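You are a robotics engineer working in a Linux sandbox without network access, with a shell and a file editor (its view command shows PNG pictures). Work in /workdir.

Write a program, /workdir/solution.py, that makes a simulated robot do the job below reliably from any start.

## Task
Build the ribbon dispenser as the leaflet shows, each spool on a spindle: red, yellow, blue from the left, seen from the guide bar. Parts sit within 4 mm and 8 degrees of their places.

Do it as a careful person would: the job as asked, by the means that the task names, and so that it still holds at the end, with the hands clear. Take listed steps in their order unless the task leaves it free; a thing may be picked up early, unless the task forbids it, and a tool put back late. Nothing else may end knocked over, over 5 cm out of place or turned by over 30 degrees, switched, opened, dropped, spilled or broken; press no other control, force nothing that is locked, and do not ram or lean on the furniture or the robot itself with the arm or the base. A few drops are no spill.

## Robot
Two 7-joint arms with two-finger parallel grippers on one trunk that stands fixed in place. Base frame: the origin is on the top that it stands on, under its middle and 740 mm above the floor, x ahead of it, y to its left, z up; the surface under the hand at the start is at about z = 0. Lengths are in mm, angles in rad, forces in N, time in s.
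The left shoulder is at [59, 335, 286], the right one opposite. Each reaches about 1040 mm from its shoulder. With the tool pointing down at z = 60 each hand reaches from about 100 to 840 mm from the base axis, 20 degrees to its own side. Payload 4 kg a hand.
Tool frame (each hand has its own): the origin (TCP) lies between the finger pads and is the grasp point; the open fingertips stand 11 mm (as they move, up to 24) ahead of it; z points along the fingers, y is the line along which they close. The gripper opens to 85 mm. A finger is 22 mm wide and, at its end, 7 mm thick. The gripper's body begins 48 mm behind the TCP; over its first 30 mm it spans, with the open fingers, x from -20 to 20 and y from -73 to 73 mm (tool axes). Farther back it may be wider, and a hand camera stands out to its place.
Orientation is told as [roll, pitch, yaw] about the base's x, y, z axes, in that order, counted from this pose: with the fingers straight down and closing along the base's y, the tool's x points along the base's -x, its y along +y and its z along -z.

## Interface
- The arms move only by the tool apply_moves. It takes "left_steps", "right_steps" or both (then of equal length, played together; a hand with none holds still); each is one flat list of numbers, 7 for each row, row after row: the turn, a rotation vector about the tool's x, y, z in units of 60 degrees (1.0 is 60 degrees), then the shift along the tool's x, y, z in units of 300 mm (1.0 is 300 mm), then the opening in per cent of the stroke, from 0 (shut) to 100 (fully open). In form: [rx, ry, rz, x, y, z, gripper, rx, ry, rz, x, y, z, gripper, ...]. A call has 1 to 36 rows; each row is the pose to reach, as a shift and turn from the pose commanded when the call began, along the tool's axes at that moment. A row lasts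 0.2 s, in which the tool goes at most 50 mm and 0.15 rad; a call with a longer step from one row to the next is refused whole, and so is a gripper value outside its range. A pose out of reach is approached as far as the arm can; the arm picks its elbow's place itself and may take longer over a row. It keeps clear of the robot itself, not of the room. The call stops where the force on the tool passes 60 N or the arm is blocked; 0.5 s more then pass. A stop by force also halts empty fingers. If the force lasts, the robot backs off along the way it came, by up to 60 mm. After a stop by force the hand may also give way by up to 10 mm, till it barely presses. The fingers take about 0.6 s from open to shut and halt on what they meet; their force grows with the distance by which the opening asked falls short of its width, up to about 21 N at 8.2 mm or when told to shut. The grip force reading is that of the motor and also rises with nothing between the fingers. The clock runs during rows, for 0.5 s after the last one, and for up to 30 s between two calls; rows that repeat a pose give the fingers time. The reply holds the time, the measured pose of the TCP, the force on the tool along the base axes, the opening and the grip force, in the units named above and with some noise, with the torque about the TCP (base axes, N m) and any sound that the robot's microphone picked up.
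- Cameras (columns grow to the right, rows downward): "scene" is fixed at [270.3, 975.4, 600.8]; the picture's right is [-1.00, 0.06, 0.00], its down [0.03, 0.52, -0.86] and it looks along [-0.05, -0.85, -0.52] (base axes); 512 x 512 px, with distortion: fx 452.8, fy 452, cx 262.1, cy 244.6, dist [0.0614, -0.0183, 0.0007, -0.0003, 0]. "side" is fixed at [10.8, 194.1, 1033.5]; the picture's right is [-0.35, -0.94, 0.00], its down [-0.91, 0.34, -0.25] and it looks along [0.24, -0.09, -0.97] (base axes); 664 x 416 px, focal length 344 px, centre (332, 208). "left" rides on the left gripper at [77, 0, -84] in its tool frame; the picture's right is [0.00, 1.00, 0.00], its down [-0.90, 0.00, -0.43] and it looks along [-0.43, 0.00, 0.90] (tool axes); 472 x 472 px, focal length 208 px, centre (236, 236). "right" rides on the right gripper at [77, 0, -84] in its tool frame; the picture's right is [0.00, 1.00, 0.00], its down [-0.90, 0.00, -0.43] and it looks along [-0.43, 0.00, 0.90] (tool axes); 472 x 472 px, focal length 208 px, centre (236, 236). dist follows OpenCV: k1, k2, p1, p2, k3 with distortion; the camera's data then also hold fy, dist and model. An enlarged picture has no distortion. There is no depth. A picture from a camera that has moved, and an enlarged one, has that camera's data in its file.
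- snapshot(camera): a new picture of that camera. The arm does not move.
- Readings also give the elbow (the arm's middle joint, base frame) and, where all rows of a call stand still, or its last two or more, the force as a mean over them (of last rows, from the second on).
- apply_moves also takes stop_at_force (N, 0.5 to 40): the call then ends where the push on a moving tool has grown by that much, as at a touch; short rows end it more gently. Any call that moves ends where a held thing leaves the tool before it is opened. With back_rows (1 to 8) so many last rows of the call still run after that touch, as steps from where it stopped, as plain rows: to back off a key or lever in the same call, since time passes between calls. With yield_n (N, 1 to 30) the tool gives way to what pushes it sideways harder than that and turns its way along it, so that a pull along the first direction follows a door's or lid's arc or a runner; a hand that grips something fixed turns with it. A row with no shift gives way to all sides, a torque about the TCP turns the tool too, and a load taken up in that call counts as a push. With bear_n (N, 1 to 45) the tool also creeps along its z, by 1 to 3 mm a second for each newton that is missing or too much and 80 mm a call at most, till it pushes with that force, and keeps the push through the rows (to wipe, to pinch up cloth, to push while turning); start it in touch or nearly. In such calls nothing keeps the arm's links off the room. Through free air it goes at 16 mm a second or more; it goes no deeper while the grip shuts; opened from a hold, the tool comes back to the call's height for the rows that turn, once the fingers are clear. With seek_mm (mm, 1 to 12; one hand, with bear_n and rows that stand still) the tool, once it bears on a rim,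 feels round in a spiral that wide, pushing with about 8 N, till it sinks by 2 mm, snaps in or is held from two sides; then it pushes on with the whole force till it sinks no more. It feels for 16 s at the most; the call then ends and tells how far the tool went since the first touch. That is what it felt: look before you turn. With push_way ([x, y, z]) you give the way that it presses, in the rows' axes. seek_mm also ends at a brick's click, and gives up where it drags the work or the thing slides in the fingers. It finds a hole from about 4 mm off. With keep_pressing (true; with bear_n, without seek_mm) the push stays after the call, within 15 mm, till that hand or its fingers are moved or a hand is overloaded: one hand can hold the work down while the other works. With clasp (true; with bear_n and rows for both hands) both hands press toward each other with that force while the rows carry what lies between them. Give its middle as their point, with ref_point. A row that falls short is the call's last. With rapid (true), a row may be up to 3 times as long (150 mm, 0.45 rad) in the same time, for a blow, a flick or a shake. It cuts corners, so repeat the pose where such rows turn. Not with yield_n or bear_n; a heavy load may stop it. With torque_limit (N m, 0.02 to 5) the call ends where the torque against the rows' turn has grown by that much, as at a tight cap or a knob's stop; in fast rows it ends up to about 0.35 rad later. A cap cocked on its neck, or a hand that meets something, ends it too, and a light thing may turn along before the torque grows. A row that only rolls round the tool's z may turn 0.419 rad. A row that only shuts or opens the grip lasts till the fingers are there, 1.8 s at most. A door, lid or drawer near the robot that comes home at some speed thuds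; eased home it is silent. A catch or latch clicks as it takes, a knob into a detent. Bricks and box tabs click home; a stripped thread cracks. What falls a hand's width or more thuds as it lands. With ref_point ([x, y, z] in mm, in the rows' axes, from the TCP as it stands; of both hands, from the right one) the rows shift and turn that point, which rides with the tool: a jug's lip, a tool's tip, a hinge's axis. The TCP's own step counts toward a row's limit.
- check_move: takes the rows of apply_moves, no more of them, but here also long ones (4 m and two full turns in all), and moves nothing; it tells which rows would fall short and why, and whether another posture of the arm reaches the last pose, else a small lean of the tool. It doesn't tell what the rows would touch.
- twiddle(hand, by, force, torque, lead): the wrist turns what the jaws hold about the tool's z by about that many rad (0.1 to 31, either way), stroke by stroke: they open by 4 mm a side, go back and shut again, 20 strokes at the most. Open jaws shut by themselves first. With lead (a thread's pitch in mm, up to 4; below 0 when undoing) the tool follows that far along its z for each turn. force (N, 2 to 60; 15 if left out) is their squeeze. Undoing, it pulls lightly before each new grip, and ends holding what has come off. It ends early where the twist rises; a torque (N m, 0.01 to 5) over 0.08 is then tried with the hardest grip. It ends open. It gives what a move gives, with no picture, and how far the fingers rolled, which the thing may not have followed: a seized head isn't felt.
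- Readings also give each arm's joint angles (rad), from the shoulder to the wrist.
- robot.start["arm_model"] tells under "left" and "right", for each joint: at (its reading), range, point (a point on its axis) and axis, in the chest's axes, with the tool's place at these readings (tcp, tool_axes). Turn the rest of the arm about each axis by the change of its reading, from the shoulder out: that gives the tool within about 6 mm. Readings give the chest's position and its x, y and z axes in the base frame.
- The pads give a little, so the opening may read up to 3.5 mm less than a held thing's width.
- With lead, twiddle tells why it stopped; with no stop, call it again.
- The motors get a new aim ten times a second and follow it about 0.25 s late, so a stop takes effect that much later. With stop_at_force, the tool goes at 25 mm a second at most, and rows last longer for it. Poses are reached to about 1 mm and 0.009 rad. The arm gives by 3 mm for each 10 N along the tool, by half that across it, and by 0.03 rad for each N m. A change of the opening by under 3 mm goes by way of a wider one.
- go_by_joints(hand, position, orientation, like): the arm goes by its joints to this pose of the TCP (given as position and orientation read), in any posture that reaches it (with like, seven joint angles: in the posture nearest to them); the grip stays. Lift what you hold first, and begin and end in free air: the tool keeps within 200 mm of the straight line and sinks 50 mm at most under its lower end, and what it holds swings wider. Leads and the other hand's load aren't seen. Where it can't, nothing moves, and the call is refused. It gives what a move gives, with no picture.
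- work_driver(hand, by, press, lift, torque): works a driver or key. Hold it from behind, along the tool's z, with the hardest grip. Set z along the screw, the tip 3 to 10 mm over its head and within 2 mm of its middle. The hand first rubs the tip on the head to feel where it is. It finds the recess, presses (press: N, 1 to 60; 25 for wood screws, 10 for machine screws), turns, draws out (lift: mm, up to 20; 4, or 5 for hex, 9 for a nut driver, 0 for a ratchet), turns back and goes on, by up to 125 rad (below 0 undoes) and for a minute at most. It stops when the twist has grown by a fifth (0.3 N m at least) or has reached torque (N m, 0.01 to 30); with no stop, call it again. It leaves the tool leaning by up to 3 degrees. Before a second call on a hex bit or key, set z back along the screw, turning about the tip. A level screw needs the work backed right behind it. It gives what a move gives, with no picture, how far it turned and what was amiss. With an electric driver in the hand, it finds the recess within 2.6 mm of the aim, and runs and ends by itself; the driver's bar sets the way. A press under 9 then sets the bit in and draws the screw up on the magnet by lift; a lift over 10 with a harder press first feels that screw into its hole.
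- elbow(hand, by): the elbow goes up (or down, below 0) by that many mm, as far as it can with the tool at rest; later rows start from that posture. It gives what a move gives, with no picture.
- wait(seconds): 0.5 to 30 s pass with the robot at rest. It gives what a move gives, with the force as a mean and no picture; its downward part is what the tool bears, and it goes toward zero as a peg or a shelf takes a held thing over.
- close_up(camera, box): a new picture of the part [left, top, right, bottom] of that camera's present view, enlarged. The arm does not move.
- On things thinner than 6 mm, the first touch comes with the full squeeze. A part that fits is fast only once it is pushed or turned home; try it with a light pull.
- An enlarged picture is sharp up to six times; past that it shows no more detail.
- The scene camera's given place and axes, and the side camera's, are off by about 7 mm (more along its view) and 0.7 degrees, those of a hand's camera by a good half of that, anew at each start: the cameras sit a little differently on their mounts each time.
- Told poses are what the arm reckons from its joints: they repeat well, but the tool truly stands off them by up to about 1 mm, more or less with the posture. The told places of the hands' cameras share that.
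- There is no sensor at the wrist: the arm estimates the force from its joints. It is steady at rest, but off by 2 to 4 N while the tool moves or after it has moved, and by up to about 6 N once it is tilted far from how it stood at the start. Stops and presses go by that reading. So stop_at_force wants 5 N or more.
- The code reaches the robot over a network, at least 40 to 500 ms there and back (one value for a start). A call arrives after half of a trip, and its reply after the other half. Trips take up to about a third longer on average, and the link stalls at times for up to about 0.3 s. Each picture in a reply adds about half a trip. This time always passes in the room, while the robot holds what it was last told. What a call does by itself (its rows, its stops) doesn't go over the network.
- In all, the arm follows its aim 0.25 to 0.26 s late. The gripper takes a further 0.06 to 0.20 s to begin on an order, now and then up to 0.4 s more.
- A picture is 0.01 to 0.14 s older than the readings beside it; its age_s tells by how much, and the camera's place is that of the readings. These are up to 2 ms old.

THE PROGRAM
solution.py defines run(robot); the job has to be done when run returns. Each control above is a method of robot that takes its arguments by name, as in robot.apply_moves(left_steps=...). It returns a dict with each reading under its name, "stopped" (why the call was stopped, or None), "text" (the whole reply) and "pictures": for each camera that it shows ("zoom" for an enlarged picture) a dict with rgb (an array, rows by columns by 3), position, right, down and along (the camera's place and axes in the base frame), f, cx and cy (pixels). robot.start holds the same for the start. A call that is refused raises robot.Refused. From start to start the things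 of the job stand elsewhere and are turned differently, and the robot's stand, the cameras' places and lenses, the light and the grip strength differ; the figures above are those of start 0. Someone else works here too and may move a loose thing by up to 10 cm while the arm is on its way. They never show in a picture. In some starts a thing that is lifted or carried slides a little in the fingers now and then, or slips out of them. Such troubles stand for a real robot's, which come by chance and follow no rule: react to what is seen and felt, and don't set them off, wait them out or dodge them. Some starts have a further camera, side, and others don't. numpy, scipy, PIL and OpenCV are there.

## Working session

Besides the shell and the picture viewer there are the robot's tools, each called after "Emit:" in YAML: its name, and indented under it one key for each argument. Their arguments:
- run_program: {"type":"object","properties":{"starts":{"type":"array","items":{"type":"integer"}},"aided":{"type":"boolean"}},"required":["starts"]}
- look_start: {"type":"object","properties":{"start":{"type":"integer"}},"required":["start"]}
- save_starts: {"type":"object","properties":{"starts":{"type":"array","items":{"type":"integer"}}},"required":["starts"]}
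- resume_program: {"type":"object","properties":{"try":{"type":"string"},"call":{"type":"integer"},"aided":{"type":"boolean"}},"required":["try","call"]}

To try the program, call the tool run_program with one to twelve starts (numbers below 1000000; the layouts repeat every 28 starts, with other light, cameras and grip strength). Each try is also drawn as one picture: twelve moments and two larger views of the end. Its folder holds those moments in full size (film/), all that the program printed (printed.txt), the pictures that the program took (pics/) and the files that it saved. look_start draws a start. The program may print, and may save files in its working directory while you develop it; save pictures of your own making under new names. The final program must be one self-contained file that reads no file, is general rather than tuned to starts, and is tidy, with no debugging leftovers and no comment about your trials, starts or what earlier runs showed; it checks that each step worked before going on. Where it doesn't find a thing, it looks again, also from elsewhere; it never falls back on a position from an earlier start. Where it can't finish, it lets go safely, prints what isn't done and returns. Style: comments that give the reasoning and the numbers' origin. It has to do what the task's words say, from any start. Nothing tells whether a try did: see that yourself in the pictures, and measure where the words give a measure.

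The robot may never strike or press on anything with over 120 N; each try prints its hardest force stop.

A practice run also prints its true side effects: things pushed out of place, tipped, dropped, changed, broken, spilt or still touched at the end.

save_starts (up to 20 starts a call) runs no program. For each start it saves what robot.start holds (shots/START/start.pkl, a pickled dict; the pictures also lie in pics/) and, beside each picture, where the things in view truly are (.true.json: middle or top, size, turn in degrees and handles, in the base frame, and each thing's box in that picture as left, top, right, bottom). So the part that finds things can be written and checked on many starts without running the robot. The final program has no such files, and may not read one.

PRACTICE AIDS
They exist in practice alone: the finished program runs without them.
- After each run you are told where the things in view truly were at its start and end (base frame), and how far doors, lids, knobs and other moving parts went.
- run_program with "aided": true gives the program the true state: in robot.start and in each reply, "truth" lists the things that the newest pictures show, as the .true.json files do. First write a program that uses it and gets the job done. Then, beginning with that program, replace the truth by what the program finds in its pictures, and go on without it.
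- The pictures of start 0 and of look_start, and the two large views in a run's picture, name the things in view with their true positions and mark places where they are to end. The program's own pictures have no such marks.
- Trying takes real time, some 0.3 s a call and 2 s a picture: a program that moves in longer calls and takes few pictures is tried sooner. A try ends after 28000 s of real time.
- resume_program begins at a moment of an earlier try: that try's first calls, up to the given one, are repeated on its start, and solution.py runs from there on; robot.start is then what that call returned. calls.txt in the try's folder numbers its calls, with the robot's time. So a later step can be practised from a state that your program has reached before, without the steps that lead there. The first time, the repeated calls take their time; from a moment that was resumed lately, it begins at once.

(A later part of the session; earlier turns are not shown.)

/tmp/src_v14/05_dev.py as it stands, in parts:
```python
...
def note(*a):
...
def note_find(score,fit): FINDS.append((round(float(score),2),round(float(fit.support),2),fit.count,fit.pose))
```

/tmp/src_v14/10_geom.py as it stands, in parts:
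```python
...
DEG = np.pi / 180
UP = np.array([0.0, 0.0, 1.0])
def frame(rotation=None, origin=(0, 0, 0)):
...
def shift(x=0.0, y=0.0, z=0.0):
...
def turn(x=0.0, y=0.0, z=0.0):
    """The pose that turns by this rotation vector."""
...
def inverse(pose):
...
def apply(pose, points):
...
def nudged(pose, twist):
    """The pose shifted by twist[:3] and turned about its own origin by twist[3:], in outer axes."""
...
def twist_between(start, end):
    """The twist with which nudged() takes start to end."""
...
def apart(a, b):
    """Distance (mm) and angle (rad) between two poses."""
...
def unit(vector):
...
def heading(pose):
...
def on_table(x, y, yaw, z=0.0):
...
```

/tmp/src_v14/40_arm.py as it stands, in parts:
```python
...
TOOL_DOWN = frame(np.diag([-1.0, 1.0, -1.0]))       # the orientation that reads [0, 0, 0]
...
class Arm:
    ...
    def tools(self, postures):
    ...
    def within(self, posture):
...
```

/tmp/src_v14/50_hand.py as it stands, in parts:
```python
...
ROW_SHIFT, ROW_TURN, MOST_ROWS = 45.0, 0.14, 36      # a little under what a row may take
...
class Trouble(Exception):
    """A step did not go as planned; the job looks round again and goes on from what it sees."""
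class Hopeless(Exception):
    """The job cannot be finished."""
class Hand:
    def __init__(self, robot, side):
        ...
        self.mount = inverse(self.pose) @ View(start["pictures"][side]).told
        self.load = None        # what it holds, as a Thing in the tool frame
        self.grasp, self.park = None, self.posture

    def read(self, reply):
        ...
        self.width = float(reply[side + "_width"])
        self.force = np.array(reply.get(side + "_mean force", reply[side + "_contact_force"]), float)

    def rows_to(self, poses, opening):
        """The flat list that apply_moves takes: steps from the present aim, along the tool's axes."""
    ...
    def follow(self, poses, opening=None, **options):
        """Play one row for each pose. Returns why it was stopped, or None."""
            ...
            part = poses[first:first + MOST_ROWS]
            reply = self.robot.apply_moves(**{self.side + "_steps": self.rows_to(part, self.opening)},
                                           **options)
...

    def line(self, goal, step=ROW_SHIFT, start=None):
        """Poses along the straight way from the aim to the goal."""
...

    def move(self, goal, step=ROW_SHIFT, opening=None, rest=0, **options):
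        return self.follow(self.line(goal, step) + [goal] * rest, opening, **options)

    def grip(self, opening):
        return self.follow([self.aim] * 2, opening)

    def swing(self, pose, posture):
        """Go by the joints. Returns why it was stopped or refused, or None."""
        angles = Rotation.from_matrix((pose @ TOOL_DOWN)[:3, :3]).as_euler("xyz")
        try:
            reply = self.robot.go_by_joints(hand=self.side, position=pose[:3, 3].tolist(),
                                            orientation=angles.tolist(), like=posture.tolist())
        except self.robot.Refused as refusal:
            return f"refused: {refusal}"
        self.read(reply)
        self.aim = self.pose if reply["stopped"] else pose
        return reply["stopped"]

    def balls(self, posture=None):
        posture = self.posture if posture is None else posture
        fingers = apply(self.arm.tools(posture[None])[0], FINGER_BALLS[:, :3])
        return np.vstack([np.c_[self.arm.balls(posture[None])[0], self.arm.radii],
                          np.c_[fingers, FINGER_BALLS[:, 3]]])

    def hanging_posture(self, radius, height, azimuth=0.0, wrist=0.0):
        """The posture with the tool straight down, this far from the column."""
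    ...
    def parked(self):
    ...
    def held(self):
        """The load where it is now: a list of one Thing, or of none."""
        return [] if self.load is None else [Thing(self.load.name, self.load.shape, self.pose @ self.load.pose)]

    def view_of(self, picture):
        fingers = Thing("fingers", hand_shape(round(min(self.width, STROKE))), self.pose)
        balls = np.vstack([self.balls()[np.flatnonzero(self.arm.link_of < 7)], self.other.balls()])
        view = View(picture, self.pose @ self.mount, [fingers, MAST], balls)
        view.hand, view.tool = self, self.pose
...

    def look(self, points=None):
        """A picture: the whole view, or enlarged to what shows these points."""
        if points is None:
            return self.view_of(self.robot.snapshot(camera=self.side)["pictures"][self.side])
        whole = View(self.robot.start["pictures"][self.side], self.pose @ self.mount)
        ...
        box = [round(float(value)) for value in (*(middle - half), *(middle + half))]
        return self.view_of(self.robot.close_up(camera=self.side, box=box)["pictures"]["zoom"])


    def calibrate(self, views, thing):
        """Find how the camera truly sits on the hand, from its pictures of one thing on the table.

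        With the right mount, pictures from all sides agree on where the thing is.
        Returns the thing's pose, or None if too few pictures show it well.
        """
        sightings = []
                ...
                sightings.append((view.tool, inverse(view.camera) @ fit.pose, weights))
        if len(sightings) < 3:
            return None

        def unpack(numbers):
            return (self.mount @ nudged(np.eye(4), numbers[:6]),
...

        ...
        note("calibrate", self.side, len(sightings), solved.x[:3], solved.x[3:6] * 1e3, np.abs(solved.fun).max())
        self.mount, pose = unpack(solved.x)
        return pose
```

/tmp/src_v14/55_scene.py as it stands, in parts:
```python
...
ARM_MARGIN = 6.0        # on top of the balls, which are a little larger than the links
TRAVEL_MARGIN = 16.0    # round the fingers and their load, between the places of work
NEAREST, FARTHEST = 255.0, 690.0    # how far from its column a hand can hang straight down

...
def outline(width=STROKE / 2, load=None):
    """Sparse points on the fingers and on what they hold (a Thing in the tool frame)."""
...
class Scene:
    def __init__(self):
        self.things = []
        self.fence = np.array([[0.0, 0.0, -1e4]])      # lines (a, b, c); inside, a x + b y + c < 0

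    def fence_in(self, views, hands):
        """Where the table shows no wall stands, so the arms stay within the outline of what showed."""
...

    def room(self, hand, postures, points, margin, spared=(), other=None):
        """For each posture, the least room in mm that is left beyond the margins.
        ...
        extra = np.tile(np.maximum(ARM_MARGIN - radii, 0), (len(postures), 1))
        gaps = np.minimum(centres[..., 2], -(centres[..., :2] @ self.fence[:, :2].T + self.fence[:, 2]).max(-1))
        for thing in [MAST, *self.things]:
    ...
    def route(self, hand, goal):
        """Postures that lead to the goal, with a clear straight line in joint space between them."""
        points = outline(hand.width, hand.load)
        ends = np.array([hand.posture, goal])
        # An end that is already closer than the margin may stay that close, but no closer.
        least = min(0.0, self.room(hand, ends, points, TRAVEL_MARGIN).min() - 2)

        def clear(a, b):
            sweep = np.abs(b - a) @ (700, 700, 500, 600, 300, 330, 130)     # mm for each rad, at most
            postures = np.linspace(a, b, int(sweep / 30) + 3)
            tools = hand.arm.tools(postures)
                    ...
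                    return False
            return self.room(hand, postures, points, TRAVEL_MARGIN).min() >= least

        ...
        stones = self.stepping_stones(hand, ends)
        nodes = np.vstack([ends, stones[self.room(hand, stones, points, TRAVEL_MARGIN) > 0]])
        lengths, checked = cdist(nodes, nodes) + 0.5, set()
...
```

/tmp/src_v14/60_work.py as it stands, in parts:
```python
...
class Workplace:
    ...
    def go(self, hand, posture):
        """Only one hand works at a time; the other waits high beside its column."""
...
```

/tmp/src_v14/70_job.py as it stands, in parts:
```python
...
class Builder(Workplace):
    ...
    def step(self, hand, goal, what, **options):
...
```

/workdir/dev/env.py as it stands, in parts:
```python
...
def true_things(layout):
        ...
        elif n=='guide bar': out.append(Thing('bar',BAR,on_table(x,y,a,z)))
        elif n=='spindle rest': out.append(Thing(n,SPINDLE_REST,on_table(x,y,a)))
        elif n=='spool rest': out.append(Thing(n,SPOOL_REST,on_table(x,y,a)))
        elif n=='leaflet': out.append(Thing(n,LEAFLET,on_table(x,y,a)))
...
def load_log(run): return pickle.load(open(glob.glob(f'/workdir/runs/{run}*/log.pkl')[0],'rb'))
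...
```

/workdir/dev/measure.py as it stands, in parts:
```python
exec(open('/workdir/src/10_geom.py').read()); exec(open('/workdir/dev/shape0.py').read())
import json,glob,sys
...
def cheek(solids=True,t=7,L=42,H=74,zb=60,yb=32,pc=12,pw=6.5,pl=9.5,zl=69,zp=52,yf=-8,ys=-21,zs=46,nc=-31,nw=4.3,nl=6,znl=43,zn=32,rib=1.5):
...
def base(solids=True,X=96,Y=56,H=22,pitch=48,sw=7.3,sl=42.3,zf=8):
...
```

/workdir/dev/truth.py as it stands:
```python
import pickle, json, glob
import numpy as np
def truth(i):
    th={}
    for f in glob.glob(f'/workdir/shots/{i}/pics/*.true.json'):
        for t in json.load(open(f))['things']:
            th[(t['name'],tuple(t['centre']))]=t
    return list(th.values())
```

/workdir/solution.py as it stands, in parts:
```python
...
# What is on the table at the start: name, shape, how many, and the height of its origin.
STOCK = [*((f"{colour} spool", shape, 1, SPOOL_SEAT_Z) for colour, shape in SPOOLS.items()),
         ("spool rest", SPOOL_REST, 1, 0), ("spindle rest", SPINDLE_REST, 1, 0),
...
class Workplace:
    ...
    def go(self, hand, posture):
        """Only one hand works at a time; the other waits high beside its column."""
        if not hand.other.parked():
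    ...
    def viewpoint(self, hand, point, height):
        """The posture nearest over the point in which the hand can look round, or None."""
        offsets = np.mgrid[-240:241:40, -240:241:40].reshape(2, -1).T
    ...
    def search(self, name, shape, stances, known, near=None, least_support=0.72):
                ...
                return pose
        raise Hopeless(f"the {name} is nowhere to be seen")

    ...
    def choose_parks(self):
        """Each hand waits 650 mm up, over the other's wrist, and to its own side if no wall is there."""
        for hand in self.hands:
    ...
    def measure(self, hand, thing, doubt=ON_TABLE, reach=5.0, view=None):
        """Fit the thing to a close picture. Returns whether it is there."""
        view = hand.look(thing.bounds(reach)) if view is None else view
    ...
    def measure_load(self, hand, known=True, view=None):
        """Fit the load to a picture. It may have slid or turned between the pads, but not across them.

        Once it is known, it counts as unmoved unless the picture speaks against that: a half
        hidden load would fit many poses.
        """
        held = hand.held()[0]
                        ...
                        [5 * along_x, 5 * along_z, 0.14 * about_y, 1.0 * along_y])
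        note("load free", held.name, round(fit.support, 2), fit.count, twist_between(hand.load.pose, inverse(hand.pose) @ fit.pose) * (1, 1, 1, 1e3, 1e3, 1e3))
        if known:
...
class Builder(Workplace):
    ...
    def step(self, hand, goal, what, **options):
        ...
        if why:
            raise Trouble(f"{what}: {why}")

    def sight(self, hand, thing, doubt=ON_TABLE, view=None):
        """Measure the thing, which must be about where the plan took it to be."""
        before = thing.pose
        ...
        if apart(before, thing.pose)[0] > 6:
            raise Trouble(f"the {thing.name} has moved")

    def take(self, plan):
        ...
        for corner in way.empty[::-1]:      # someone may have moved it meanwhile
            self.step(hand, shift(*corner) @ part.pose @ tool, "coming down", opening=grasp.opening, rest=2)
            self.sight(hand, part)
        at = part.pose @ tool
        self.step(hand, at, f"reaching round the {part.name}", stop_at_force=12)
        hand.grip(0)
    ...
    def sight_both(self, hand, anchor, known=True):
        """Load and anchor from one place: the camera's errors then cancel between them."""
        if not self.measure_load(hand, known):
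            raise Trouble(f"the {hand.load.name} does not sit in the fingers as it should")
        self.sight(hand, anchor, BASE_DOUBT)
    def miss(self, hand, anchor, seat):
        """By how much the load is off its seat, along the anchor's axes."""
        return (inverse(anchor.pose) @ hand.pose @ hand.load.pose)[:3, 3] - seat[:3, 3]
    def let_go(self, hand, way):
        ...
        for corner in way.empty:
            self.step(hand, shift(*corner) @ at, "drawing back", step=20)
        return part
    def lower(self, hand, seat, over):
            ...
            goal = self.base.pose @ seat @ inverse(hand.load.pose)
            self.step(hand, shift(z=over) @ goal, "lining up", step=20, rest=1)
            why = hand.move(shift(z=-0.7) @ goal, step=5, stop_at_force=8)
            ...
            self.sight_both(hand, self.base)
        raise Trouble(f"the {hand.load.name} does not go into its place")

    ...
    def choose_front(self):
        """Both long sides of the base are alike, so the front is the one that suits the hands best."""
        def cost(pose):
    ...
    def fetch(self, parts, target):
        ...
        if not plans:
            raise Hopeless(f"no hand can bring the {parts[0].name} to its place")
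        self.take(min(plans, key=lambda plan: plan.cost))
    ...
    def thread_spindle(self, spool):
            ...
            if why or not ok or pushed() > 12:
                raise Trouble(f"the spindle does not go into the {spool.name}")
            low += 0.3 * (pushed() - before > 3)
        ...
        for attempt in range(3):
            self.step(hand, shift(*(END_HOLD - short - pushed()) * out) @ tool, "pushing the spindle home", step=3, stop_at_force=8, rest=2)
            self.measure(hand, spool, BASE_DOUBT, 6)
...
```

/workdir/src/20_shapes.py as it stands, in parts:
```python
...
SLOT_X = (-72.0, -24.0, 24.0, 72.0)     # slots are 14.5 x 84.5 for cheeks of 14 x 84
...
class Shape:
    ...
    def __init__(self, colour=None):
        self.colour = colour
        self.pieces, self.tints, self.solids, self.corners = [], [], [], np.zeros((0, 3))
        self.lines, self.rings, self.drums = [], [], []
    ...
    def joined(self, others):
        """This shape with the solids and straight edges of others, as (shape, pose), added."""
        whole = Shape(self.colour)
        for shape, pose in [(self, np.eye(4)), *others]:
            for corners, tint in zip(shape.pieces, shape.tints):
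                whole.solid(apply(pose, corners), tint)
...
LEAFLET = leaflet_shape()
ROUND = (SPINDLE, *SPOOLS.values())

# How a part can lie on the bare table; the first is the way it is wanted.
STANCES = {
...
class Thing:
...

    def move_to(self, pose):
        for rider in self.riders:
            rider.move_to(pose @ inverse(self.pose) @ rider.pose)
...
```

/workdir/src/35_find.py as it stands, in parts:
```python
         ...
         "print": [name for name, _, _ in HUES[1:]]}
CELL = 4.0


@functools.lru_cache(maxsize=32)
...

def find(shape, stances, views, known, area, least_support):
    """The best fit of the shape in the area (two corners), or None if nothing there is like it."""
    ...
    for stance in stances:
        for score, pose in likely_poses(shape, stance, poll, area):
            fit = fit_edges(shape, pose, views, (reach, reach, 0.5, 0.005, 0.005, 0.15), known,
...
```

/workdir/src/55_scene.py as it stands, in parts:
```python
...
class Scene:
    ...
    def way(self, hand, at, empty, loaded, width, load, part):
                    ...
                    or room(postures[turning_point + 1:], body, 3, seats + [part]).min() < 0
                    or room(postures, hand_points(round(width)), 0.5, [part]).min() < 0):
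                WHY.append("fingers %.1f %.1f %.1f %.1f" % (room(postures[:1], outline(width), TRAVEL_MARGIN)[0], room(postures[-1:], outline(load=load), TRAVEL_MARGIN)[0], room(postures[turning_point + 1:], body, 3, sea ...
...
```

```bash
cd /workdir; grep -h "leg" runs/014_*/notes.txt | awk '{print $NF}' | sort | uniq -c; grep -h "leg" runs/014_*/notes.txt | awk '{print $(NF-1)}' | sort -n | tail -5
python3 - <<'E'
exec(open('/workdir/dev/env.py').read())
log=load_log('014_start92')
for i,(m,k,rep) in enumerate(log):
    if rep.get('stopped'): print(i,m,rep['text'][:700]); print()
# how long do calls take in robot time
import collections
t=0; d=collections.defaultdict(list)
for m,k,rep in load_log('014_start0'):
    if 'time_s' in rep: d[m].append(rep['time_s']-t); t=rep['time_s']
for m in d: print(m,len(d[m]),sum(d[m]))
print(log[3][2]['pictures']['left'].keys() if 'pictures' in log[3][2] else '', {k:v for k,v in log[3][2]['pictures']['left'].items() if k!='rgb'})
E
```

```text
    147 None
      1 one
0.11
0.11
0.11
0.14
0.22
9 apply_moves time_s: 15.2
left_position: [416.5, 194.4, 329.7]
left_orientation: [0.002, 0.0, -1.449]
left_contact_force: [-1.1, -0.3, -1.7]
left_ft_torque: [0.13, 0.05, 0.17]
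left_width: 85.2
left_grasp_force: 0.1
left_joint angles: [0.354, 0.173, -0.007, 1.593, 0.002, 1.374, -2.056]
left_elbow: [130.0, 310.1, 700.0]
right_position: [477.2, -252.5, 340.8]
right_orientation: [-0.007, -0.009, 0.405]
right_contact_force: [0.8, -0.7, 0.3]
right_ft_torque: [-0.14, -0.09, 0.28]
right_width: 85.2
right_grasp_force: 0.2
right_joint angles: [-0.45, 0.407, -0.963, 1.417, 0.34, 1.48, 3.044]
right_elbow: [201.8, -408.0, 673.9]
right joints allow a turn about the tool's z of: [6.283, -0.698]
the right upper arm lean

11 apply_moves time_s: 16.6
left_position: [416.5, 194.5, 329.7]
left_orientation: [0.002, 0.0, -1.449]
left_contact_force: [-0.9, -0.3, -1.7]
left_ft_torque: [0.15, 0.0, 0.18]
left_width: 85.2
left_grasp_force: 0.2
left_joint angles: [0.354, 0.173, -0.007, 1.593, 0.002, 1.372, -2.056]
left_elbow: [130.0, 310.1, 700.0]
right_position: [477.3, -250.8, 342.2]
right_orientation: [-0.011, -0.012, 0.426]
right_contact_force: [1.3, -0.5, -0.6]
right_ft_torque: [-0.3, -0.12, 0.07]
right_width: 85.2
right_grasp_force: 0.1
right_joint angles: [-0.452, 0.407, -0.976, 1.417, 0.346, 1.48, 3.056]
right_elbow: [201.8, -408.0, 673.9]
right joints allow a turn about the tool's z of: [6.283, -0.524]
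the right upper arm lea

139 go_by_joints time_s: 274.4
left_position: [347.1, 224.2, 664.6]
left_orientation: [-0.454, -0.131, 0.957]
left_contact_force: [1.0, 0.2, -0.8]
left_ft_torque: [0.25, 0.1, -0.05]
left_width: 85.2
left_grasp_force: 0.1
left_joint angles: [0.328, -0.099, -0.012, 0.822, -0.009, 1.95, 1.871]
left_elbow: [22.0, 349.2, 704.1]
right_position: [515.8, 2.8, 144.1]
right_orientation: [0.0, -0.004, -2.423]
right_contact_force: [1.2, 0.0, -0.2]
right_ft_torque: [-0.04, 0.27, 0.16]
right_width: 0.0
right_grasp_force: 30.2
right_joint angles: [0.628, 0.744, 0.0, 1.297, 0.002, 1.105, 0.089]
right_elbow: [292.9, -166.9, 596.2]
chest position: [-0.0, 0.1, 285.7]
chest axes: [[1.0, 0.0, 0.0], [0.0, 1.0, 0.0], [0.0, 0.0, 1.

start 1 0.0
apply_moves 181 289.9
go_by_joints 34 221.0
dict_keys(['position', 'right', 'down', 'along', 'f', 'cx', 'cy', 'age_s', 'rgb']) {'position': array([350.7, 154.1, 414.5]), 'right': array([-0.5 ,  0.86,  0.  ]), 'down': array([0.78, 0.45, 0.43]), 'along': array([ 0.37,  0.22, -0.9 ]), 'f': 207.9, 'cx': 236.0, 'cy': 236.0, 'age_s': 0.053}
```

```bash
cd /workdir; python3 - <<'E'
import re
p='src/50_hand.py'; s=open(p).read()
s=s.replace('''        self.load = None        # what it holds, as a Thing in the tool frame
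        self.grasp, self.park = None, self.posture
''','''        self.load, self.grasp = None, None      # what it holds, as a Thing in the tool frame, and how
        self.park = self.posture
        self.way_out = []       # poses that lead from between the things to free air, last first
''')
s=s.replace('''        self.force = np.array(reply.get(side + "_mean force", reply[side + "_contact_force"]), float)
''','''        self.force = np.array(reply.get(side + "_mean force", reply[side + "_contact_force"]), float)  #dev

    def dropped(self):
        return self.load is not None and self.width < self.grasp.width / 2

    def take_reply(self, reply, aim):
        """Returns why the move did not end well, or None."""
        self.read(reply)
        why = reply["stopped"]
        if not why and "out of reach" in reply["text"] and apart(self.pose, aim)[0] > 3:
            why = "out of reach"
        self.aim = self.pose if why else aim
        return f"the {self.load.name} has left the fingers" if self.dropped() else why
''')
a=s.index('            reply = self.robot.apply_moves'); b=s.index('    def line(')
s=s[:a]+'''            steps = {self.side + "_steps": self.rows_to(part, self.opening)}
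            if why := self.take_reply(self.robot.apply_moves(**steps, **options), part[-1]):
                return why
        return None

'''+s[b:]
a=s.index('    def line('); b=s.index('    def balls(')
s=s[:a]+'''    def move(self, goal, step=ROW_SHIFT, opening=None, rest=0, **options):
        """Go straight to the goal, and rest there for so many rows."""
        twist = twist_between(self.aim, goal)
        count = int(max(np.linalg.norm(twist[:3]) / step, np.linalg.norm(twist[3:]) / ROW_TURN)) + 1
        poses = [nudged(self.aim, twist * (k + 1) / count) for k in range(count)]
        return self.follow(poses + [goal] * rest, opening, **options)

    def grip(self, opening):
        return self.follow([self.aim] * 2, opening)

    def swing(self, posture):
        """Go by the joints: rows that turn far let the elbow wander. Returns why it failed, or None."""
        pose = self.arm.tools(posture[None])[0]
        angles = Rotation.from_matrix((pose @ TOOL_DOWN)[:3, :3]).as_euler("xyz")
        try:
            reply = self.robot.go_by_joints(hand=self.side, position=pose[:3, 3].tolist(),
                                            orientation=angles.tolist(), like=posture.tolist())
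        except self.robot.Refused as refusal:
            return f"refused: {refusal}"
        return self.take_reply(reply, pose)

'''+s[b:]
s=s.replace('''        return [] if self.load is None else [Thing(self.load.name, self.load.shape, self.pose @ self.load.pose)]
''','''        if self.load is None:
            return []
        return [Thing(self.load.name, self.load.shape, self.pose @ self.load.pose)]

    def give_up_load(self):
        """Hand the load back, with its pose in the base frame again."""
        part, self.load = self.load, None
        part.move_to(self.pose @ part.pose)
        return part
''')
s=s.replace('''    def view_of(self, picture):''','''    def view_of(self, picture, blockers=()):''')
s=s.replace('[fingers, MAST], balls)','[fingers, MAST, *blockers], balls)')
s=s.replace('''self.robot.snapshot(camera=self.side)["pictures"][self.side])''','''self.robot.snapshot(camera=self.side)["pictures"][self.side], self.held())''')
s=s.replace('["pictures"]["zoom"])\n\n\n','["pictures"]["zoom"])\n\n')
open(p,'w').write(s)

p='src/55_scene.py'; s=open(p).read()
s=s.replace('''NEAREST, FARTHEST''','''CLUTTER_HEIGHT = 110.0  # of the tallest loose things, the gift boxes; all travel goes over it
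NEAREST, FARTHEST''',1)
s=s.replace('''        self.things = []
''','''        self.things = []
        self.clutter = LEAFLET.corners[:, 2].max()      # the height of what may stand about unseen
''',1)
s=s.replace('''    def room(self, hand, postures, points, margin, spared=(), other=None):''','''    def room(self, hand, postures, points, margin, spared=(), other=None, floor=0.0):''')
s=s.replace('''gaps = np.minimum(centres[..., 2], -(''','''gaps = np.minimum(centres[..., 2] - floor, -(''')
a=s.index('        ends = np.array([hand.posture, goal])'); b=s.index('        def clear(a, b):')
s=s[:a]+'''        ends = np.array([hand.posture, goal])
        room = functools.partial(self.room, hand, points=points, margin=TRAVEL_MARGIN,
                                 floor=self.clutter + ARM_MARGIN - TRAVEL_MARGIN)
        # An end that is already closer than the margin may stay that close, but no closer.
        least = min(0.0, room(ends).min() - 2)

'''+s[b:]
s=s.replace("return self.room(hand, postures, points, TRAVEL_MARGIN).min() >= least","return room(postures).min() >= least")
s=s.replace("stones[self.room(hand, stones, points, TRAVEL_MARGIN) > 0]","stones[room(stones) > 0]")
open(p,'w').write(s)

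p='src/20_shapes.py'; s=open(p).read()
s=s.replace('''        self.colour = colour
''','''        self.colour, self.core = colour, self       # the core is the part of it that has this colour
''',1)
s=s.replace('''        whole = Shape(self.colour)
''','''        whole = Shape(self.colour)
        whole.core = self.core
''')
open(p,'w').write(s)
p='src/35_find.py'; s=open(p).read()
s=s.replace("in likely_poses(shape, stance, poll, area):","in likely_poses(shape.core, stance, poll, area):")
open(p,'w').write(s)
E
cat > src/58_grasp.py <<'E'

# ----------------------------------------------------------------------------------------------
# Grasps, and choosing the hand and the grasp for a step.
# ----------------------------------------------------------------------------------------------

CARRY_HEIGHT = CLUTTER_HEIGHT + 15      # of a load's underside
LEANS = np.array([0, 6, -6, 12, -12, 20, -20, 28, -28, 36, -36, 45, -45, 54, -54]) * DEG
ROLLS = np.r_[LEANS, np.arange(75, 286, 30) * DEG]
FLIPS = (0.0, np.pi)
END_HOLD = 6.5          # how much of a spindle is between the pads
TAKE, PUT, THREAD = "take", "put", "thread"

Plan = collections.namedtuple("Plan", "cost hand part grasp pick")


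class Grasp:
    """The tool's pose in the part's frame, the width held, the openings to come with and to let go."""

    def __init__(self, cost, tool, width, opening, release, plain=True):
        self.cost, self.tool = cost, tool
        self.width, self.opening, self.release = width, opening, release
        self.plain = plain      # fit for building with; the others only right a fallen part

    def as_held(self, load):
        return Grasp(0.0, inverse(load.pose), self.width, self.opening, self.release, self.plain)


def pinch(point, behind_tips, width, yaw, lean=0.0):
    """The tool that closes to this width on a point, that far behind the fingertips.

    At yaw 0 it closes along y. It leans about its closing line.
    """
    return shift(*point) @ turn(z=yaw) @ TOOL_DOWN @ turn(y=lean) @ shift(z=behind_tips - tip_ahead(width))


def cheek_grasps():
    # Across the thickness, 29 mm deep, so that the knuckles clear the next cheek. Best is over
    # the centre of mass; the back and the slope serve where something stands close.
    for cost, point in ((0.0, (0, 4, 58)), (0.8, (0, 29, 54)), (1.2, (0, -12, 48))):
        for lean, flip in itertools.product(LEANS, FLIPS):
            yield Grasp(cost, pinch(point, 13, 14, np.pi / 2 + flip, lean), 14, 28, 23)


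def spindle_grasps():
    # By the last 6.5 mm of an end, which overhangs the rest by 8.5 mm. A deep hold survives a
    # slide; on the bare table the fingertips can reach only 4.5 mm under the axis.
    point = (21.5 - END_HOLD + PAD_HALF_WIDTH, 0, 0)
    for (cost, depth), flip in itertools.product(((0.0, 16), (0.5, 10), (1.0, 4.5)), FLIPS):
        yield Grasp(cost, pinch(point, depth, 12, flip), 12, 24, 19)


def spool_grasps():
    # Across the ribbon, from flange rim to flange rim.
    for lean in LEANS[[0, 3, 4, 5, 6]]:
        yield Grasp(5 * abs(lean), pinch((0, 0, 0), 18, 56, 0, lean), 56, 66, 62)


def bar_grasps():
    # At its middle. Between bar and spool a finger fits only if it holds just the top 6 mm.
    for (cost, height), lean in itertools.product(((0.0, -2.0), (0.5, 6.9)), LEANS[:7]):
        yield Grasp(cost + 4 * abs(lean), pinch((0, 0, height), 3, 7.6, 0, lean), 7.6, 24, 11)


GRASPS = {CHEEK: list(cheek_grasps()), SPINDLE: list(spindle_grasps()), BAR: list(bar_grasps()),
          **{shape: list(spool_grasps()) for shape in SPOOLS.values()}}


def same_poses(shape, pose):
    """All poses in which the part looks as it does in this one."""
    if shape in ROUND:
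        return [levelled(pose) @ turn(x=roll) @ turn(z=flip) for roll in ROLLS for flip in FLIPS]
    return [pose @ turn(z=flip) for flip in FLIPS[:2 if shape is BAR else 1]]


def slant_of(tool):
    return np.arccos(np.clip(-tool[2, 2], -1, 1))


def way_to(scene, hand, part, pose, grasp, how):
    """The way to the part when it is at this pose: empty along the fingers, loaded straight up.

    A spindle goes into its spool lengthwise. Next to the mast, the way up may slant away from it.
    """
    at, shape = pose @ grasp.tool, part.shape
    width = grasp.opening if how == TAKE else grasp.release
    lowest = min(apply(pose, shape.corners)[:, 2].min(), apply(at, hand_shape(width).corners)[:, 2].min())
    if how == THREAD:
        empty = loaded = [37 * np.sign(grasp.tool[0, 3]) * pose[:3, 0]]
    else:
        depth = tip_ahead(width) - apply(inverse(grasp.tool), shape.corners)[:, 2].min()
        empty = [-at[:3, 2] * min(depth + 10, 60)]
        loaded = [(50 if how == PUT and shape in SPOOLS.values() else 20) * UP]
    load = Thing(part.name, shape, inverse(grasp.tool))
    for slant in (0, 50)[:1 + (np.hypot(*pose[:2, 3]) < 170)]:
        top = (CARRY_HEIGHT - lowest) * UP + slant * unit(pose[:3, 3] * (1, 1, 0) + (40, 0, 0))
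        paths = ([*path, path[-1] * (1, 1, 0) + top] for path in (empty, loaded))
        way = scene.way(hand, at, *paths, width, load, part)
        if way is not None:
            return way
    return None


def best_way(scene, hand, part, pose, grasp, how):
    """The cheapest way over all poses that are the same to the part; upright tools are cheap."""
    best = None
    for same in sorted(same_poses(part.shape, pose), key=lambda same: slant_of(same @ grasp.tool)):
        cost = 2 * slant_of(same @ grasp.tool)
        if cost > 2.1 or (best is not None and cost >= best.cost):
            break
        if how == THREAD:       # the fingers end up behind the spindle, pushing
            same = same @ shift(END_HOLD * np.sign(grasp.tool[0, 3]))
        way = way_to(scene, hand, part, same, grasp, how)
        if way is not None and (best is None or cost + way.cost < best.cost):
            best = way._replace(cost=cost + way.cost)
    return best


def choices(hands, part, pose, plain=True):
    """(own cost, least cost of a way, hand, grasp) for the part at this pose, cheapest first."""
    found = []
    for hand, grasp in itertools.product(hands, GRASPS[part.shape]):
        if grasp.plain or not plain:
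            cost = grasp.cost + 0.3 * hand.parked() + hand.failures[grasp]
            slant = 0.0 if part.shape in ROUND else slant_of(pose @ grasp.tool)
            found.append((cost, 2 * slant, hand, grasp))
    return sorted(found, key=lambda choice: choice[0] + 2 * choice[1])


def holds(scene, hands, part, pose, how):
    """Yield a Plan for each hand and grasp that serves for the part at this pose, the plain ones first."""
    for cost, _, hand, grasp in choices(hands, part, pose, how != TAKE):
        way = best_way(scene, hand, part, pose, grasp, how)
        if way is not None:
            yield Plan(cost + way.cost, hand, part, grasp, way)


def best_plans(scene, hands, part, targets, how):
    """For each target pose the cheapest way to take the part and bring it there, or None."""
    best = [None] * len(targets)
    for cost, least, hand, grasp in choices(hands, part, part.pose):
        hopeful = [k for k, plan in enumerate(best) if plan is None or plan.cost > cost + 2 * least]
        pick = best_way(scene, hand, part, part.pose, grasp, TAKE) if hopeful else None
        for k in hopeful if pick else []:
            place = best_way(scene, hand, part, targets[k], grasp, how)
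            if place is not None and (best[k] is None or cost + pick.cost + place.cost < best[k].cost):
                best[k] = Plan(cost + pick.cost + place.cost, hand, part, grasp, pick)
    return best
E
python3 - <<'E'
p='/workdir/src/50_hand.py'; s=open(p).read()
s=s.replace('''        self.park = self.posture
''','''        self.park = self.posture
        self.failures = collections.Counter()       # how often each grasp has come to grief
''')
open(p,'w').write(s)
E
```

```text
(no output)
```

```bash
cd /workdir; python3 - <<'E'
p='src/35_find.py'; s=open(p).read()
a=s.index('def find(')
s=s[:a]+'''def find(shape, stances, views, known, area, seeds=()):
    """Fits of the shape in the area (two corners) or at the seeds, the likeliest first."""
    poll = Poll(views, shape.colour, known)
    likely = [entry for stance in stances for entry in likely_poses(shape.core, stance, poll, area)]
    likely += [(poll(apply(pose, shape.core.filling)).mean() + 0.3, pose) for pose in seeds]
    reach, found = 7.0 + shape.radius / 20, []
    for score, pose in likely:
        fit = fit_edges(shape, pose, views, (reach, reach, 0.5, 0.005, 0.005, 0.15), known,
                        slide_twists(reach, min(0.25, 1.3 * reach / shape.radius)))
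        # The support of a few edge points says little.
        found.append((score + fit.support * fit.count / (fit.count + shape.radius / 3), fit))
        note_find(score, fit)
    return [fit for merit, fit in sorted(found, key=lambda entry: -entry[0]) if merit > LEAST_MERIT]
'''
s=s.replace("CELL = 4.0\n","CELL = 4.0\nLEAST_MERIT = 1.0       # of votes (1.5 at best) and edges (1 at best) together\n")
open(p,'w').write(s)
p='src/55_scene.py'; s=open(p).read()
s=s.replace("or room(postures, hand_points(round(width)), 0.5, [part]).min() < 0):","or room(postures, hand_points(round(width)), 0.5, [part], floor=-1).min() < 0):")
open(p,'w').write(s)
E
cat > src/60_work.py <<'E'

# ----------------------------------------------------------------------------------------------
# Getting about, and knowing where things are.
# ----------------------------------------------------------------------------------------------

WRIST_TURNS = (-2.1, 0.0, 2.1)      # three views all round, clear of the last joint's ends
TABLE = ((-160.0, -760.0), (800.0, 760.0))      # as far as the hands reach
ROOM = ((-300.0, -1000.0), (1100.0, 1000.0))
MIDDLE = np.array([330.0, 0.0, 0.0])            # where both hands work well
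LOOKOUTS = [np.array([x, y, 0.0]) for x in (150, 480) for y in (-480, -160, 160, 480)]
ON_TABLE = (4, 4, 0.3, 0.002, 0.002, 0.06)      # doubts about a thing that stands on the table
ANYHOW = (5, 5, 3, 0.1, 0.1, 0.15)
GOOD_SUPPORT = 0.65     # a right fit has 0.8 or more, a wrong one seldom over 0.55

# What is on the table at the start: name, shape, how many, and the height of its origin.
STOCK = [*((f"{colour} spool", shape, 1, SPOOL_SEAT_Z) for colour, shape in SPOOLS.items()),
         ("spool rest", SPOOL_REST, 1, 0), ("spindle rest", SPINDLE_REST, 1, 0),
         ("bar", BAR, 1, 10), ("cheek", CHEEK, 4, 0)]
REST_SEATS = {SPOOL_REST: [shift(0, y, SPOOL_SEAT_Z) for y in SPOOL_SEATS],
              SPINDLE_REST: [shift(0, y, SPINDLE_SEAT_Z) for y in SPINDLE_SEATS]}


def carries(carrier, part):
    """Whether the part is a spindle in this spool, or lies on this base or rest."""
    x, y, z = apply(inverse(carrier.pose), part.middle)
    if carrier.shape in SPOOLS.values():
        return part.shape is SPINDLE and abs(x) < 25 and np.hypot(y, z) < 4
    half = carrier.shape.corners.max(0)
    return carrier.shape.core in CARRIERS and part.shape in STANCES and abs(x) < half[0] and abs(y) < half[1]


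class Workplace:
    def __init__(self, robot):
        self.hands = left, right = Hand(robot, "left"), Hand(robot, "right")
        left.other, right.other = right, left
        self.scene, self.views, self.base = Scene(), [], None
        self.first_views = []       # from the survey: they tell where the table is bare
        self.missing = []           # things that have to be looked for, with their last poses
        _JOB[0] = self  #dev

    def named(self, name):
        return [thing for thing in self.scene.things if thing.name == name]

    def others(self, *things):
        return [other for other in self.scene.things if other not in things]

    def holder(self):
        return next((hand for hand in self.hands if hand.load is not None), None)

    def put_in(self, thing):
        self.scene.things += thing.family()

    def take_out(self, thing):
        self.scene.things = self.others(*thing.family())
        for other in self.scene.things + [hand.load for hand in self.hands if hand.load is not None]:
            other.riders = [rider for rider in other.riders if rider is not thing]

    def sort_riders(self):
        """A spindle rides with its spool rather than with what the spool lies on."""
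        free = list(self.scene.things)
        for carrier in sorted(self.scene.things, key=lambda thing: thing.shape.radius):
            carrier.riders = [part for part in free if carries(carrier, part)]
            free = [part for part in free if part not in carrier.riders]

    def lose(self, thing):
        """Strike the thing off the scene. Returns the Trouble to raise."""
        self.take_out(thing)
        self.missing.append(thing)
        return Trouble(f"the {thing.name} is not where it should be")

    # ---- moving ----

    def step(self, hand, goal, what, **options):
        if why := hand.move(goal, **options):
            raise Trouble(f"{what}: {why}")

    def swing(self, hand, posture):
        why = hand.swing(posture)
        note("leg", hand.side, posture, np.abs(hand.posture - posture).max(), why)
        if why:
            raise Trouble(f"the {hand.side} arm on its way: {why}")

    def withdraw(self, hand):
        while hand.way_out:
            self.step(hand, hand.way_out[-1], "drawing back", step=20)
            hand.way_out.pop()

    def travel(self, hand, posture):
        for leg in self.scene.route(hand, posture):
            self.swing(hand, leg)

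    def go(self, hand, posture):
        """Only one hand works at a time; the other waits high beside its column."""
        other = hand.other
        if not other.parked():
            self.travel(other, np.r_[other.park[:6], other.posture[6].clip(-2.1, 2.1)])
        self.travel(hand, posture)

    def choose_parks(self):
        """Each hand waits 650 mm up, over the other's wrist, and to its own side if no wall is there."""
        for hand in self.hands:
            outward = np.sign(hand.arm.shoulder[1]) * hand.arm.signs[0]
            for degrees in (45, 25, 0, 70, -20, -40):
                hand.park = np.array([outward * degrees * DEG, -0.1, 0, 0.82, 0, 1.95, 0])
                sweep = np.array([np.r_[hand.park[:6], wrist] for wrist in np.linspace(-2.1, 2.1, 7)])
                if self.scene.room(hand, sweep, outline(STROKE), 20, other=np.zeros(7)).min() > 0:
                    break
            note("park", hand.side, degrees)

    # ---- looking ----

    def look_round(self, hand, close=None):
        """Take whole views with the wrist turned all round. Returns enlarged ones of `close`."""
        if hand.load is None and hand.opening < STROKE:
            hand.grip(STROKE)
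        enlarged, posture = [], hand.posture
        for wrist in WRIST_TURNS[::-1 if posture[6] > 0 else 1]:
            if abs(wrist - hand.posture[6]) > 0.2:
                self.swing(hand, np.r_[posture[:6], wrist])
            self.views.append(hand.look())
            if close is not None:
                enlarged.append(hand.look(close.bounds(15)))
        return enlarged

    def viewpoint(self, hand, point, height):
        """The posture nearest over the point in which the hand can look round, or None."""
        offsets = np.mgrid[-400:401:40, -400:401:40].reshape(2, -1).T
        for offset in sorted(offsets, key=np.linalg.norm):
            away = point[:2] + offset - hand.arm.shoulder[:2]
            if NEAREST < np.linalg.norm(away) < FARTHEST:
                posture = hand.hanging_posture(np.linalg.norm(away), height, np.arctan2(away[1], away[0]))
                sweep = np.array([np.r_[posture[:6], wrist] for wrist in np.linspace(-2.1, 2.1, 9)])
                if hand.arm.within(posture) and self.scene.room(
                        hand, sweep, outline(STROKE, hand.load), 25, other=hand.other.park).min() > 10:
                    return np.r_[posture[:6], np.copysign(2.1, hand.posture[6])]
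        return None

    def look_down_on(self, point, height=260, close=None, hands=None):
        """Look round over the point with the hand that gets nearest; a load is never parked."""
        options = []
        for hand in hands or ([self.holder()] if self.holder() else self.hands):
            posture = self.viewpoint(hand, point, max(height, self.scene.clutter + 65))
            if posture is not None:
                miss = np.linalg.norm((hand.arm.tools(posture[None])[0, :3, 3] - point)[:2])
                options.append((miss + 40 * hand.parked(), hand, posture))
        if not options:
            return []
        _, hand, posture = min(options, key=lambda option: option[0])
        self.go(hand, posture)
        return self.look_round(hand, close)

    def lookouts(self, near):
        """Yields at once, and then after each further look from a place ever farther from `near`."""
        yield
        for point in sorted(LOOKOUTS, key=lambda point: np.linalg.norm(point - near)):
            self.look_down_on(point)
            yield

    def add(self, name, shape, height=0, least_support=0.72):
        """Find one more thing of this shape that stands as it does at the start."""
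        for _ in self.lookouts(MIDDLE):
            area = ROOM if shape is LEAFLET else TABLE
            for fit in find(shape, [shift(z=height)], self.views, self.scene.things, area):
                if fit.support > least_support:
                    note("find", name, np.r_[fit.pose[:3, 3], heading(fit.pose) / DEG], sorted([f[:3] for f in FINDS], key=lambda f: -f[0] - f[1])[:3]); FINDS.clear()  #dev
                    self.scene.things.append(Thing(name, shape, fit.pose))
                    return self.scene.things[-1]
            note("nofind", name, sorted([f[:3] for f in FINDS], key=lambda f: -f[0] - f[1])[:3]); FINDS.clear()  #dev
        raise Hopeless(f"the {name} is nowhere to be seen")

    def survey(self):
        # Nothing is known yet, so the hands first only rise over the leaflet's height and turn.
        for hand in self.hands:
            self.step(hand, shift(z=max(0.0, 330 - hand.aim[2, 3])) @ hand.aim, "rising")
            self.look_round(hand)
        self.scene.fence_in(self.views, self.hands)
        self.choose_parks()
        # Till the cameras are calibrated their pictures disagree by some mm, so less support will do.
        leaflet = self.add("leaflet", LEAFLET, 0, 0.45)
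        self.scene.clutter = CLUTTER_HEIGHT
        self.scene.fence_in(self.views, self.hands)
        self.base = self.add("base", BASE, 0, 0.55)
        for hand in self.hands:
            enlarged = self.look_down_on(self.base.middle, 220, self.base, [hand])
            hand.calibrate([view for view in self.views if view.hand is hand] + enlarged, self.base)
        for view in self.views:
            view.camera = view.tool @ view.hand.mount
        self.take_out(leaflet)
        fits = find(LEAFLET, [np.eye(4)], self.views, self.scene.things, ROOM, [leaflet.pose])
        leaflet.pose = max(fits, key=lambda fit: fit.support).pose if fits else leaflet.pose
        note("leaflet", np.r_[leaflet.pose[:3, 3], heading(leaflet.pose) / DEG], sorted([f[:3] for f in FINDS], key=lambda f: -f[1])[:3]); FINDS.clear()  #dev
        self.put_in(leaflet)
        for name, shape, count, height in STOCK:
            for _ in range(count):
                self.add(name, shape, height)
        # The spindles are too small to find from afar; each is seen from close before it is taken.
        for seat in REST_SEATS[SPINDLE_REST]:
            self.put_in(Thing("spindle", SPINDLE, self.named("spindle rest")[0].pose @ seat))
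        self.scene.fence_in(self.views, self.hands)
        self.first_views = list(self.views)

    def bare(self, points):
        """Whether the survey saw the table at all these points, or the things that stood there."""
        seen = np.zeros(len(points), bool)
        for view in self.first_views:
            pixels, shown = view.open_at(points)
            columns, rows = pixels[shown].round().astype(int).T
            seen[shown] |= hue_names(view)[rows, columns] == "table"
        return seen.all()

    # ---- finding again what has fallen or was moved ----

    def seats_for(self, thing):
        """Poses, off the bare table, in which the thing may well be found."""
        rest = SPINDLE_REST if thing.shape is SPINDLE else SPOOL_REST if thing.shape in ROUND else None
        return [other.pose @ seat for other in self.scene.things if other.shape is rest
                for seat in REST_SEATS[rest] if all(
                    np.linalg.norm((other.pose @ seat)[:3, 3] - part.middle) > 20 for part in other.riders)]

    def verify(self, thing, pose):
        """Look at the pose from close, from three sides. If the thing is there, it is put there."""
        trial = Thing(thing.name, thing.shape, pose)
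        enlarged = self.look_down_on(trial.middle, 220, trial)
        known = self.scene.things + [load for hand in self.hands for load in hand.held()]
        doubt = ANYHOW if thing.shape in STANCES else ON_TABLE
        fit = fit_edges(thing.shape, pose, enlarged, doubt, self.scene.things,
                        slide_twists(6, min(0.2, 6 / thing.shape.radius)) + [(0, 0, 2 * doubt[2], 0, 0, 0)])
        note("verify", thing.name, round(fit.support, 2), fit.count, fit.pose[:3, 3], twist_between(pose, fit.pose) * (1, 1, 1, 1e3, 1e3, 1e3))
        if fit.support < GOOD_SUPPORT or fit.count < 60:
            return False
        if thing.shape not in STANCES and fit.pose[:3, 0] @ thing.pose[:3, 0] < 0:
            return self.verify(thing, fit.pose @ turn(z=np.pi))     # the same, but for what it carries
        thing.move_to(fit.pose)
        return True

    def locate(self, thing):
        tried = []
        for _ in self.lookouts(thing.middle):
            seeds = self.seats_for(thing) + [thing.pose]
            stances = STANCES.get(thing.shape, [np.eye(4)])
            fits = find(thing.shape, stances, self.views, self.scene.things, TABLE, seeds)
            note("locate", thing.name, [(f[:3], f[3][:3, 3].round().tolist()) for f in sorted(FINDS, key=lambda f: -f[0] - f[1])[:4]]); FINDS.clear()  #dev
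            for fit in fits[:3]:
                if all(np.linalg.norm(apply(fit.pose, thing.shape.corners) - corners, axis=1).max() > 6 for corners in tried):
                    tried.append(apply(fit.pose, thing.shape.corners))
                    if self.verify(thing, fit.pose):
                        return
        raise Hopeless(f"the {thing.name} is nowhere to be seen")

    def review(self, near):
        """What stood near this point and no longer shows there is missing too."""
        for thing in sorted(self.scene.things, key=lambda thing: -thing.shape.radius):
            if thing in self.scene.things and thing.shape not in (LEAFLET, SPINDLE) and (
                    np.linalg.norm((thing.middle - near)[:2]) < 250):
                fit = fit_edges(thing.shape, thing.pose, self.views, ON_TABLE, self.others(thing),
                                slide_twists(3, 3 / thing.shape.radius))
                note("review", thing.name, round(fit.support, 2), fit.count)
                if fit.count > 50 and fit.support < 0.55:
                    self.lose(thing)

    def look_again(self):
        near = self.missing[0].middle
        self.views = []
        self.look_down_on(near)
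        self.review(near)
        while self.missing:
            thing = max(self.missing, key=lambda thing: thing.shape.radius)
            self.locate(thing)
            self.missing.remove(thing)
            self.put_in(thing)

    # ---- measuring from close ----

    def measure(self, hand, thing, doubt=ON_TABLE, reach=5.0, view=None):
        """Fit the thing to a close picture. Returns whether it is there."""
        view = view or hand.look(thing.bounds(reach))
        fit = fit_edges(thing.shape, thing.pose, [view], doubt, self.others(thing) + hand.held(),
                        slide_twists(reach, min(0.15, reach / thing.shape.radius)))
        note("measure", thing.name, round(fit.support, 2), fit.count, twist_between(thing.pose, fit.pose) * (1, 1, 1, 1e3, 1e3, 1e3))
        if fit.support < GOOD_SUPPORT or fit.count < 25:
            return False
        thing.move_to(fit.pose)
        return True

    def sight(self, hand, thing, doubt=ON_TABLE):
        """Measure the thing, which must be about where the plan took it to be."""
        before = thing.pose
        if not self.measure(hand, thing, doubt):
            raise self.lose(thing)
        if apart(before, thing.pose)[0] > 6:
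            raise Trouble(f"the {thing.name} has moved")

    def measure_load(self, hand, known):
        """Fit the load to a picture. It may have slid or turned between the pads, but not across them.

        It counts as unmoved unless the picture speaks against that: a half hidden load would fit
        many poses. Returns whether it was recognised.
        """
        held = hand.held()[0]
        x, y, z = hand.pose[:3, :3].T
        lever = held.pose[:3, 3] - apply(hand.pose, (0, 0, tip_ahead(hand.width) - 10))
        along_x, along_y, along_z = (np.r_[axis, 0, 0, 0] for axis in (x, y, z))
        about_x, about_y, about_z = (np.r_[np.cross(axis, lever), axis] for axis in (x, y, z))
        doubt = np.array([3 * along_x, 0.7 * along_y, 3 * along_z, 0.01 * about_x, 0.08 * about_y, 0.01 * about_z])

        def searched(pose):
            return fit_edges(held.shape, pose, [view], doubt, self.scene.things,
                             [5 * along_x, 5 * along_z, 0.14 * about_y, along_y])

        view = hand.look(held.bounds(5))
        unmoved = fit_edges(held.shape, held.pose, [view], doubt * (0.05 if known else 0.3), self.scene.things)
        fit = searched(held.pose)
        note("load free", held.name, round(unmoved.support, 2), round(fit.support, 2), fit.count, twist_between(hand.load.pose, inverse(hand.pose) @ fit.pose) * (1, 1, 1, 1e3, 1e3, 1e3))
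        fit = unmoved if unmoved.support > fit.support - 0.08 else fit
        if fit.support < 0.78:      # it has slid far: downward, and swinging about the pads
            view = hand.look(held.bounds(25))
            swung = [shift(*pivot) @ turn(*angle * y) @ shift(*-pivot) @ held.pose
                     for pivot in [held.pose[:3, 3] - lever] for angle in (0, 0.25, -0.25, 0.5, -0.5)]
            fits = [searched(shift(z=-sunk) @ pose) for pose in swung for sunk in (0, 8, 16, 24)]
            fit = max(fits, key=lambda fit: fit.support * fit.count / (fit.count + 20))
        note("load", held.name, round(fit.support, 2), fit.count, twist_between(hand.load.pose, inverse(hand.pose) @ fit.pose) * (1, 1, 1, 1e3, 1e3, 1e3))
        if fit.support < GOOD_SUPPORT or fit.count < 25:
            return False
        hand.load.move_to(inverse(hand.pose) @ fit.pose)
        return True

    def stick_out(self, hand, spool, reach):
        """How far along the spool's axis its spindle is off the middle, or None if none shows."""
        pose = shift(z=-BORE_PLAY) @ spool.pose
        x, y, z = pose[:3, :3].T
        doubt = np.array([np.r_[reach * x, 0, 0, 0], np.r_[0.3 * y, 0, 0, 0], np.r_[0.3 * z, 0, 0, 0],
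                          *(np.r_[0, 0, 0, 0.005 * axis] for axis in (x, y, z))])
        view = hand.look(Thing("spindle", SPINDLE, pose).bounds(reach))
        others = [thing for thing in self.scene.things if thing.shape is not SPINDLE]
        fit = fit_edges(SPINDLE, pose, [view], doubt, others + [spool], doubt[:1])
        offset = (inverse(spool.pose) @ fit.pose)[0, 3]
        note("stick", round(fit.support, 2), fit.count, offset)
        return offset if fit.support > GOOD_SUPPORT and fit.count > 12 else None
E
cat > src/70_job.py <<'E'

# ----------------------------------------------------------------------------------------------
# Taking, carrying and letting go.
# ----------------------------------------------------------------------------------------------

BASE_DOUBT = (3, 3, 1, 0.004, 0.004, 0.03)
TOUCH, BUMP = 8.0, 12.0     # force stops (N), clear of the 2 to 4 N that the reading is off in motion
CENTRED = 1.6               # a spindle this far off its spool's middle still fits between the cheeks


def spindle_offset(spool):
    return (inverse(spool.pose) @ spool.riders[0].pose)[0, 3]


class Handler(Workplace):
    def descend(self, hand, path, target, look, **options):
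        """Come in along the path to its last corner before target(), with a look at each corner."""
        for corner in path[::-1]:
            goal = shift(*corner) @ target()
            self.step(hand, goal, "coming down", step=20, rest=2, stop_at_force=BUMP, **options)
            hand.way_out.append(goal)
            look()

    def leave(self, hand, path):
        hand.way_out = [shift(*corner) @ hand.aim for corner in path[::-1]]
        self.withdraw(hand)

    def check_spindle(self, hand, spool, seen):
        """Measure the spindle in the spool; `seen` is the spool with its pose in the base frame."""
        spindle = spool.riders[0]
        offset = self.stick_out(hand, seen, 5)
        offset = self.stick_out(hand, seen, 18) if offset is None else offset
        if offset is None:
            spindle.pose = seen.pose
            raise self.lose(spindle)
        spindle.pose = spool.pose @ shift(offset)
        return offset

    def take(self, plan):
        _, hand, part, grasp, way = plan
        note("take", part.name, hand.side, plan.cost, slant_of(way.at) / DEG, grasp.cost)
        tool = inverse(part.pose) @ way.at
        hand.failures[grasp] += 0.5         # unless this gets to its end
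        self.go(hand, way.empty_posture)
        self.descend(hand, way.empty, lambda: part.pose @ tool, lambda: self.sight(hand, part),
                     opening=grasp.opening)
        at = part.pose @ tool
        self.step(hand, at, f"reaching round the {part.name}", stop_at_force=BUMP)
        hand.grip(0)
        note("width", hand.width, twist_between(at, hand.pose))
        if abs(hand.width - grasp.width) > 4:       # the pads give by up to 3.5 mm
            hand.grip(grasp.opening)
            raise self.lose(part)
        hand.failures[grasp] -= 0.5
        self.take_out(part)
        part.pose = at @ inverse(grasp.tool)        # the same place, in the frame that the grasp means
        part.move_to(inverse(hand.pose) @ part.pose)
        hand.load, hand.grasp = part, copy.copy(grasp)
        self.leave(hand, way.loaded)

    def sight_both(self, hand, anchor):
        """Load and anchor from one place: the camera's errors then cancel between them."""
        before = hand.load.pose
        if not self.measure_load(hand, known=len(hand.way_out) > 1):
            hand.grasp.plain = False        # so it will be set down and taken anew
            raise Trouble(f"the {hand.load.name} does not sit in the fingers as it should")
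        moved, turned = apart(before, hand.load.pose)
        if moved > 3 or turned > 3 * DEG:
            raise Trouble(f"the {hand.load.name} has slid in the fingers")
        if anchor is not None:
            self.sight(hand, anchor, BASE_DOUBT)

    def bring(self, hand, anchor, way):
        """Carry the load to just before the way's end. Returns that end in the anchor's frame."""
        seat = inverse(anchor.pose) @ way.at @ hand.load.pose
        self.go(hand, way.loaded_posture)
        self.descend(hand, way.loaded, lambda: anchor.pose @ seat @ inverse(hand.load.pose),
                     lambda: self.sight_both(hand, anchor))
        return seat

    def let_go(self, hand, way):
        part = hand.give_up_load()
        self.put_in(part)
        hand.grip(hand.grasp.release)
        self.leave(hand, way.empty)

    def spots(self, part):
        """Poses in which the part can be left: on its rest, or on the table with room for fingers."""
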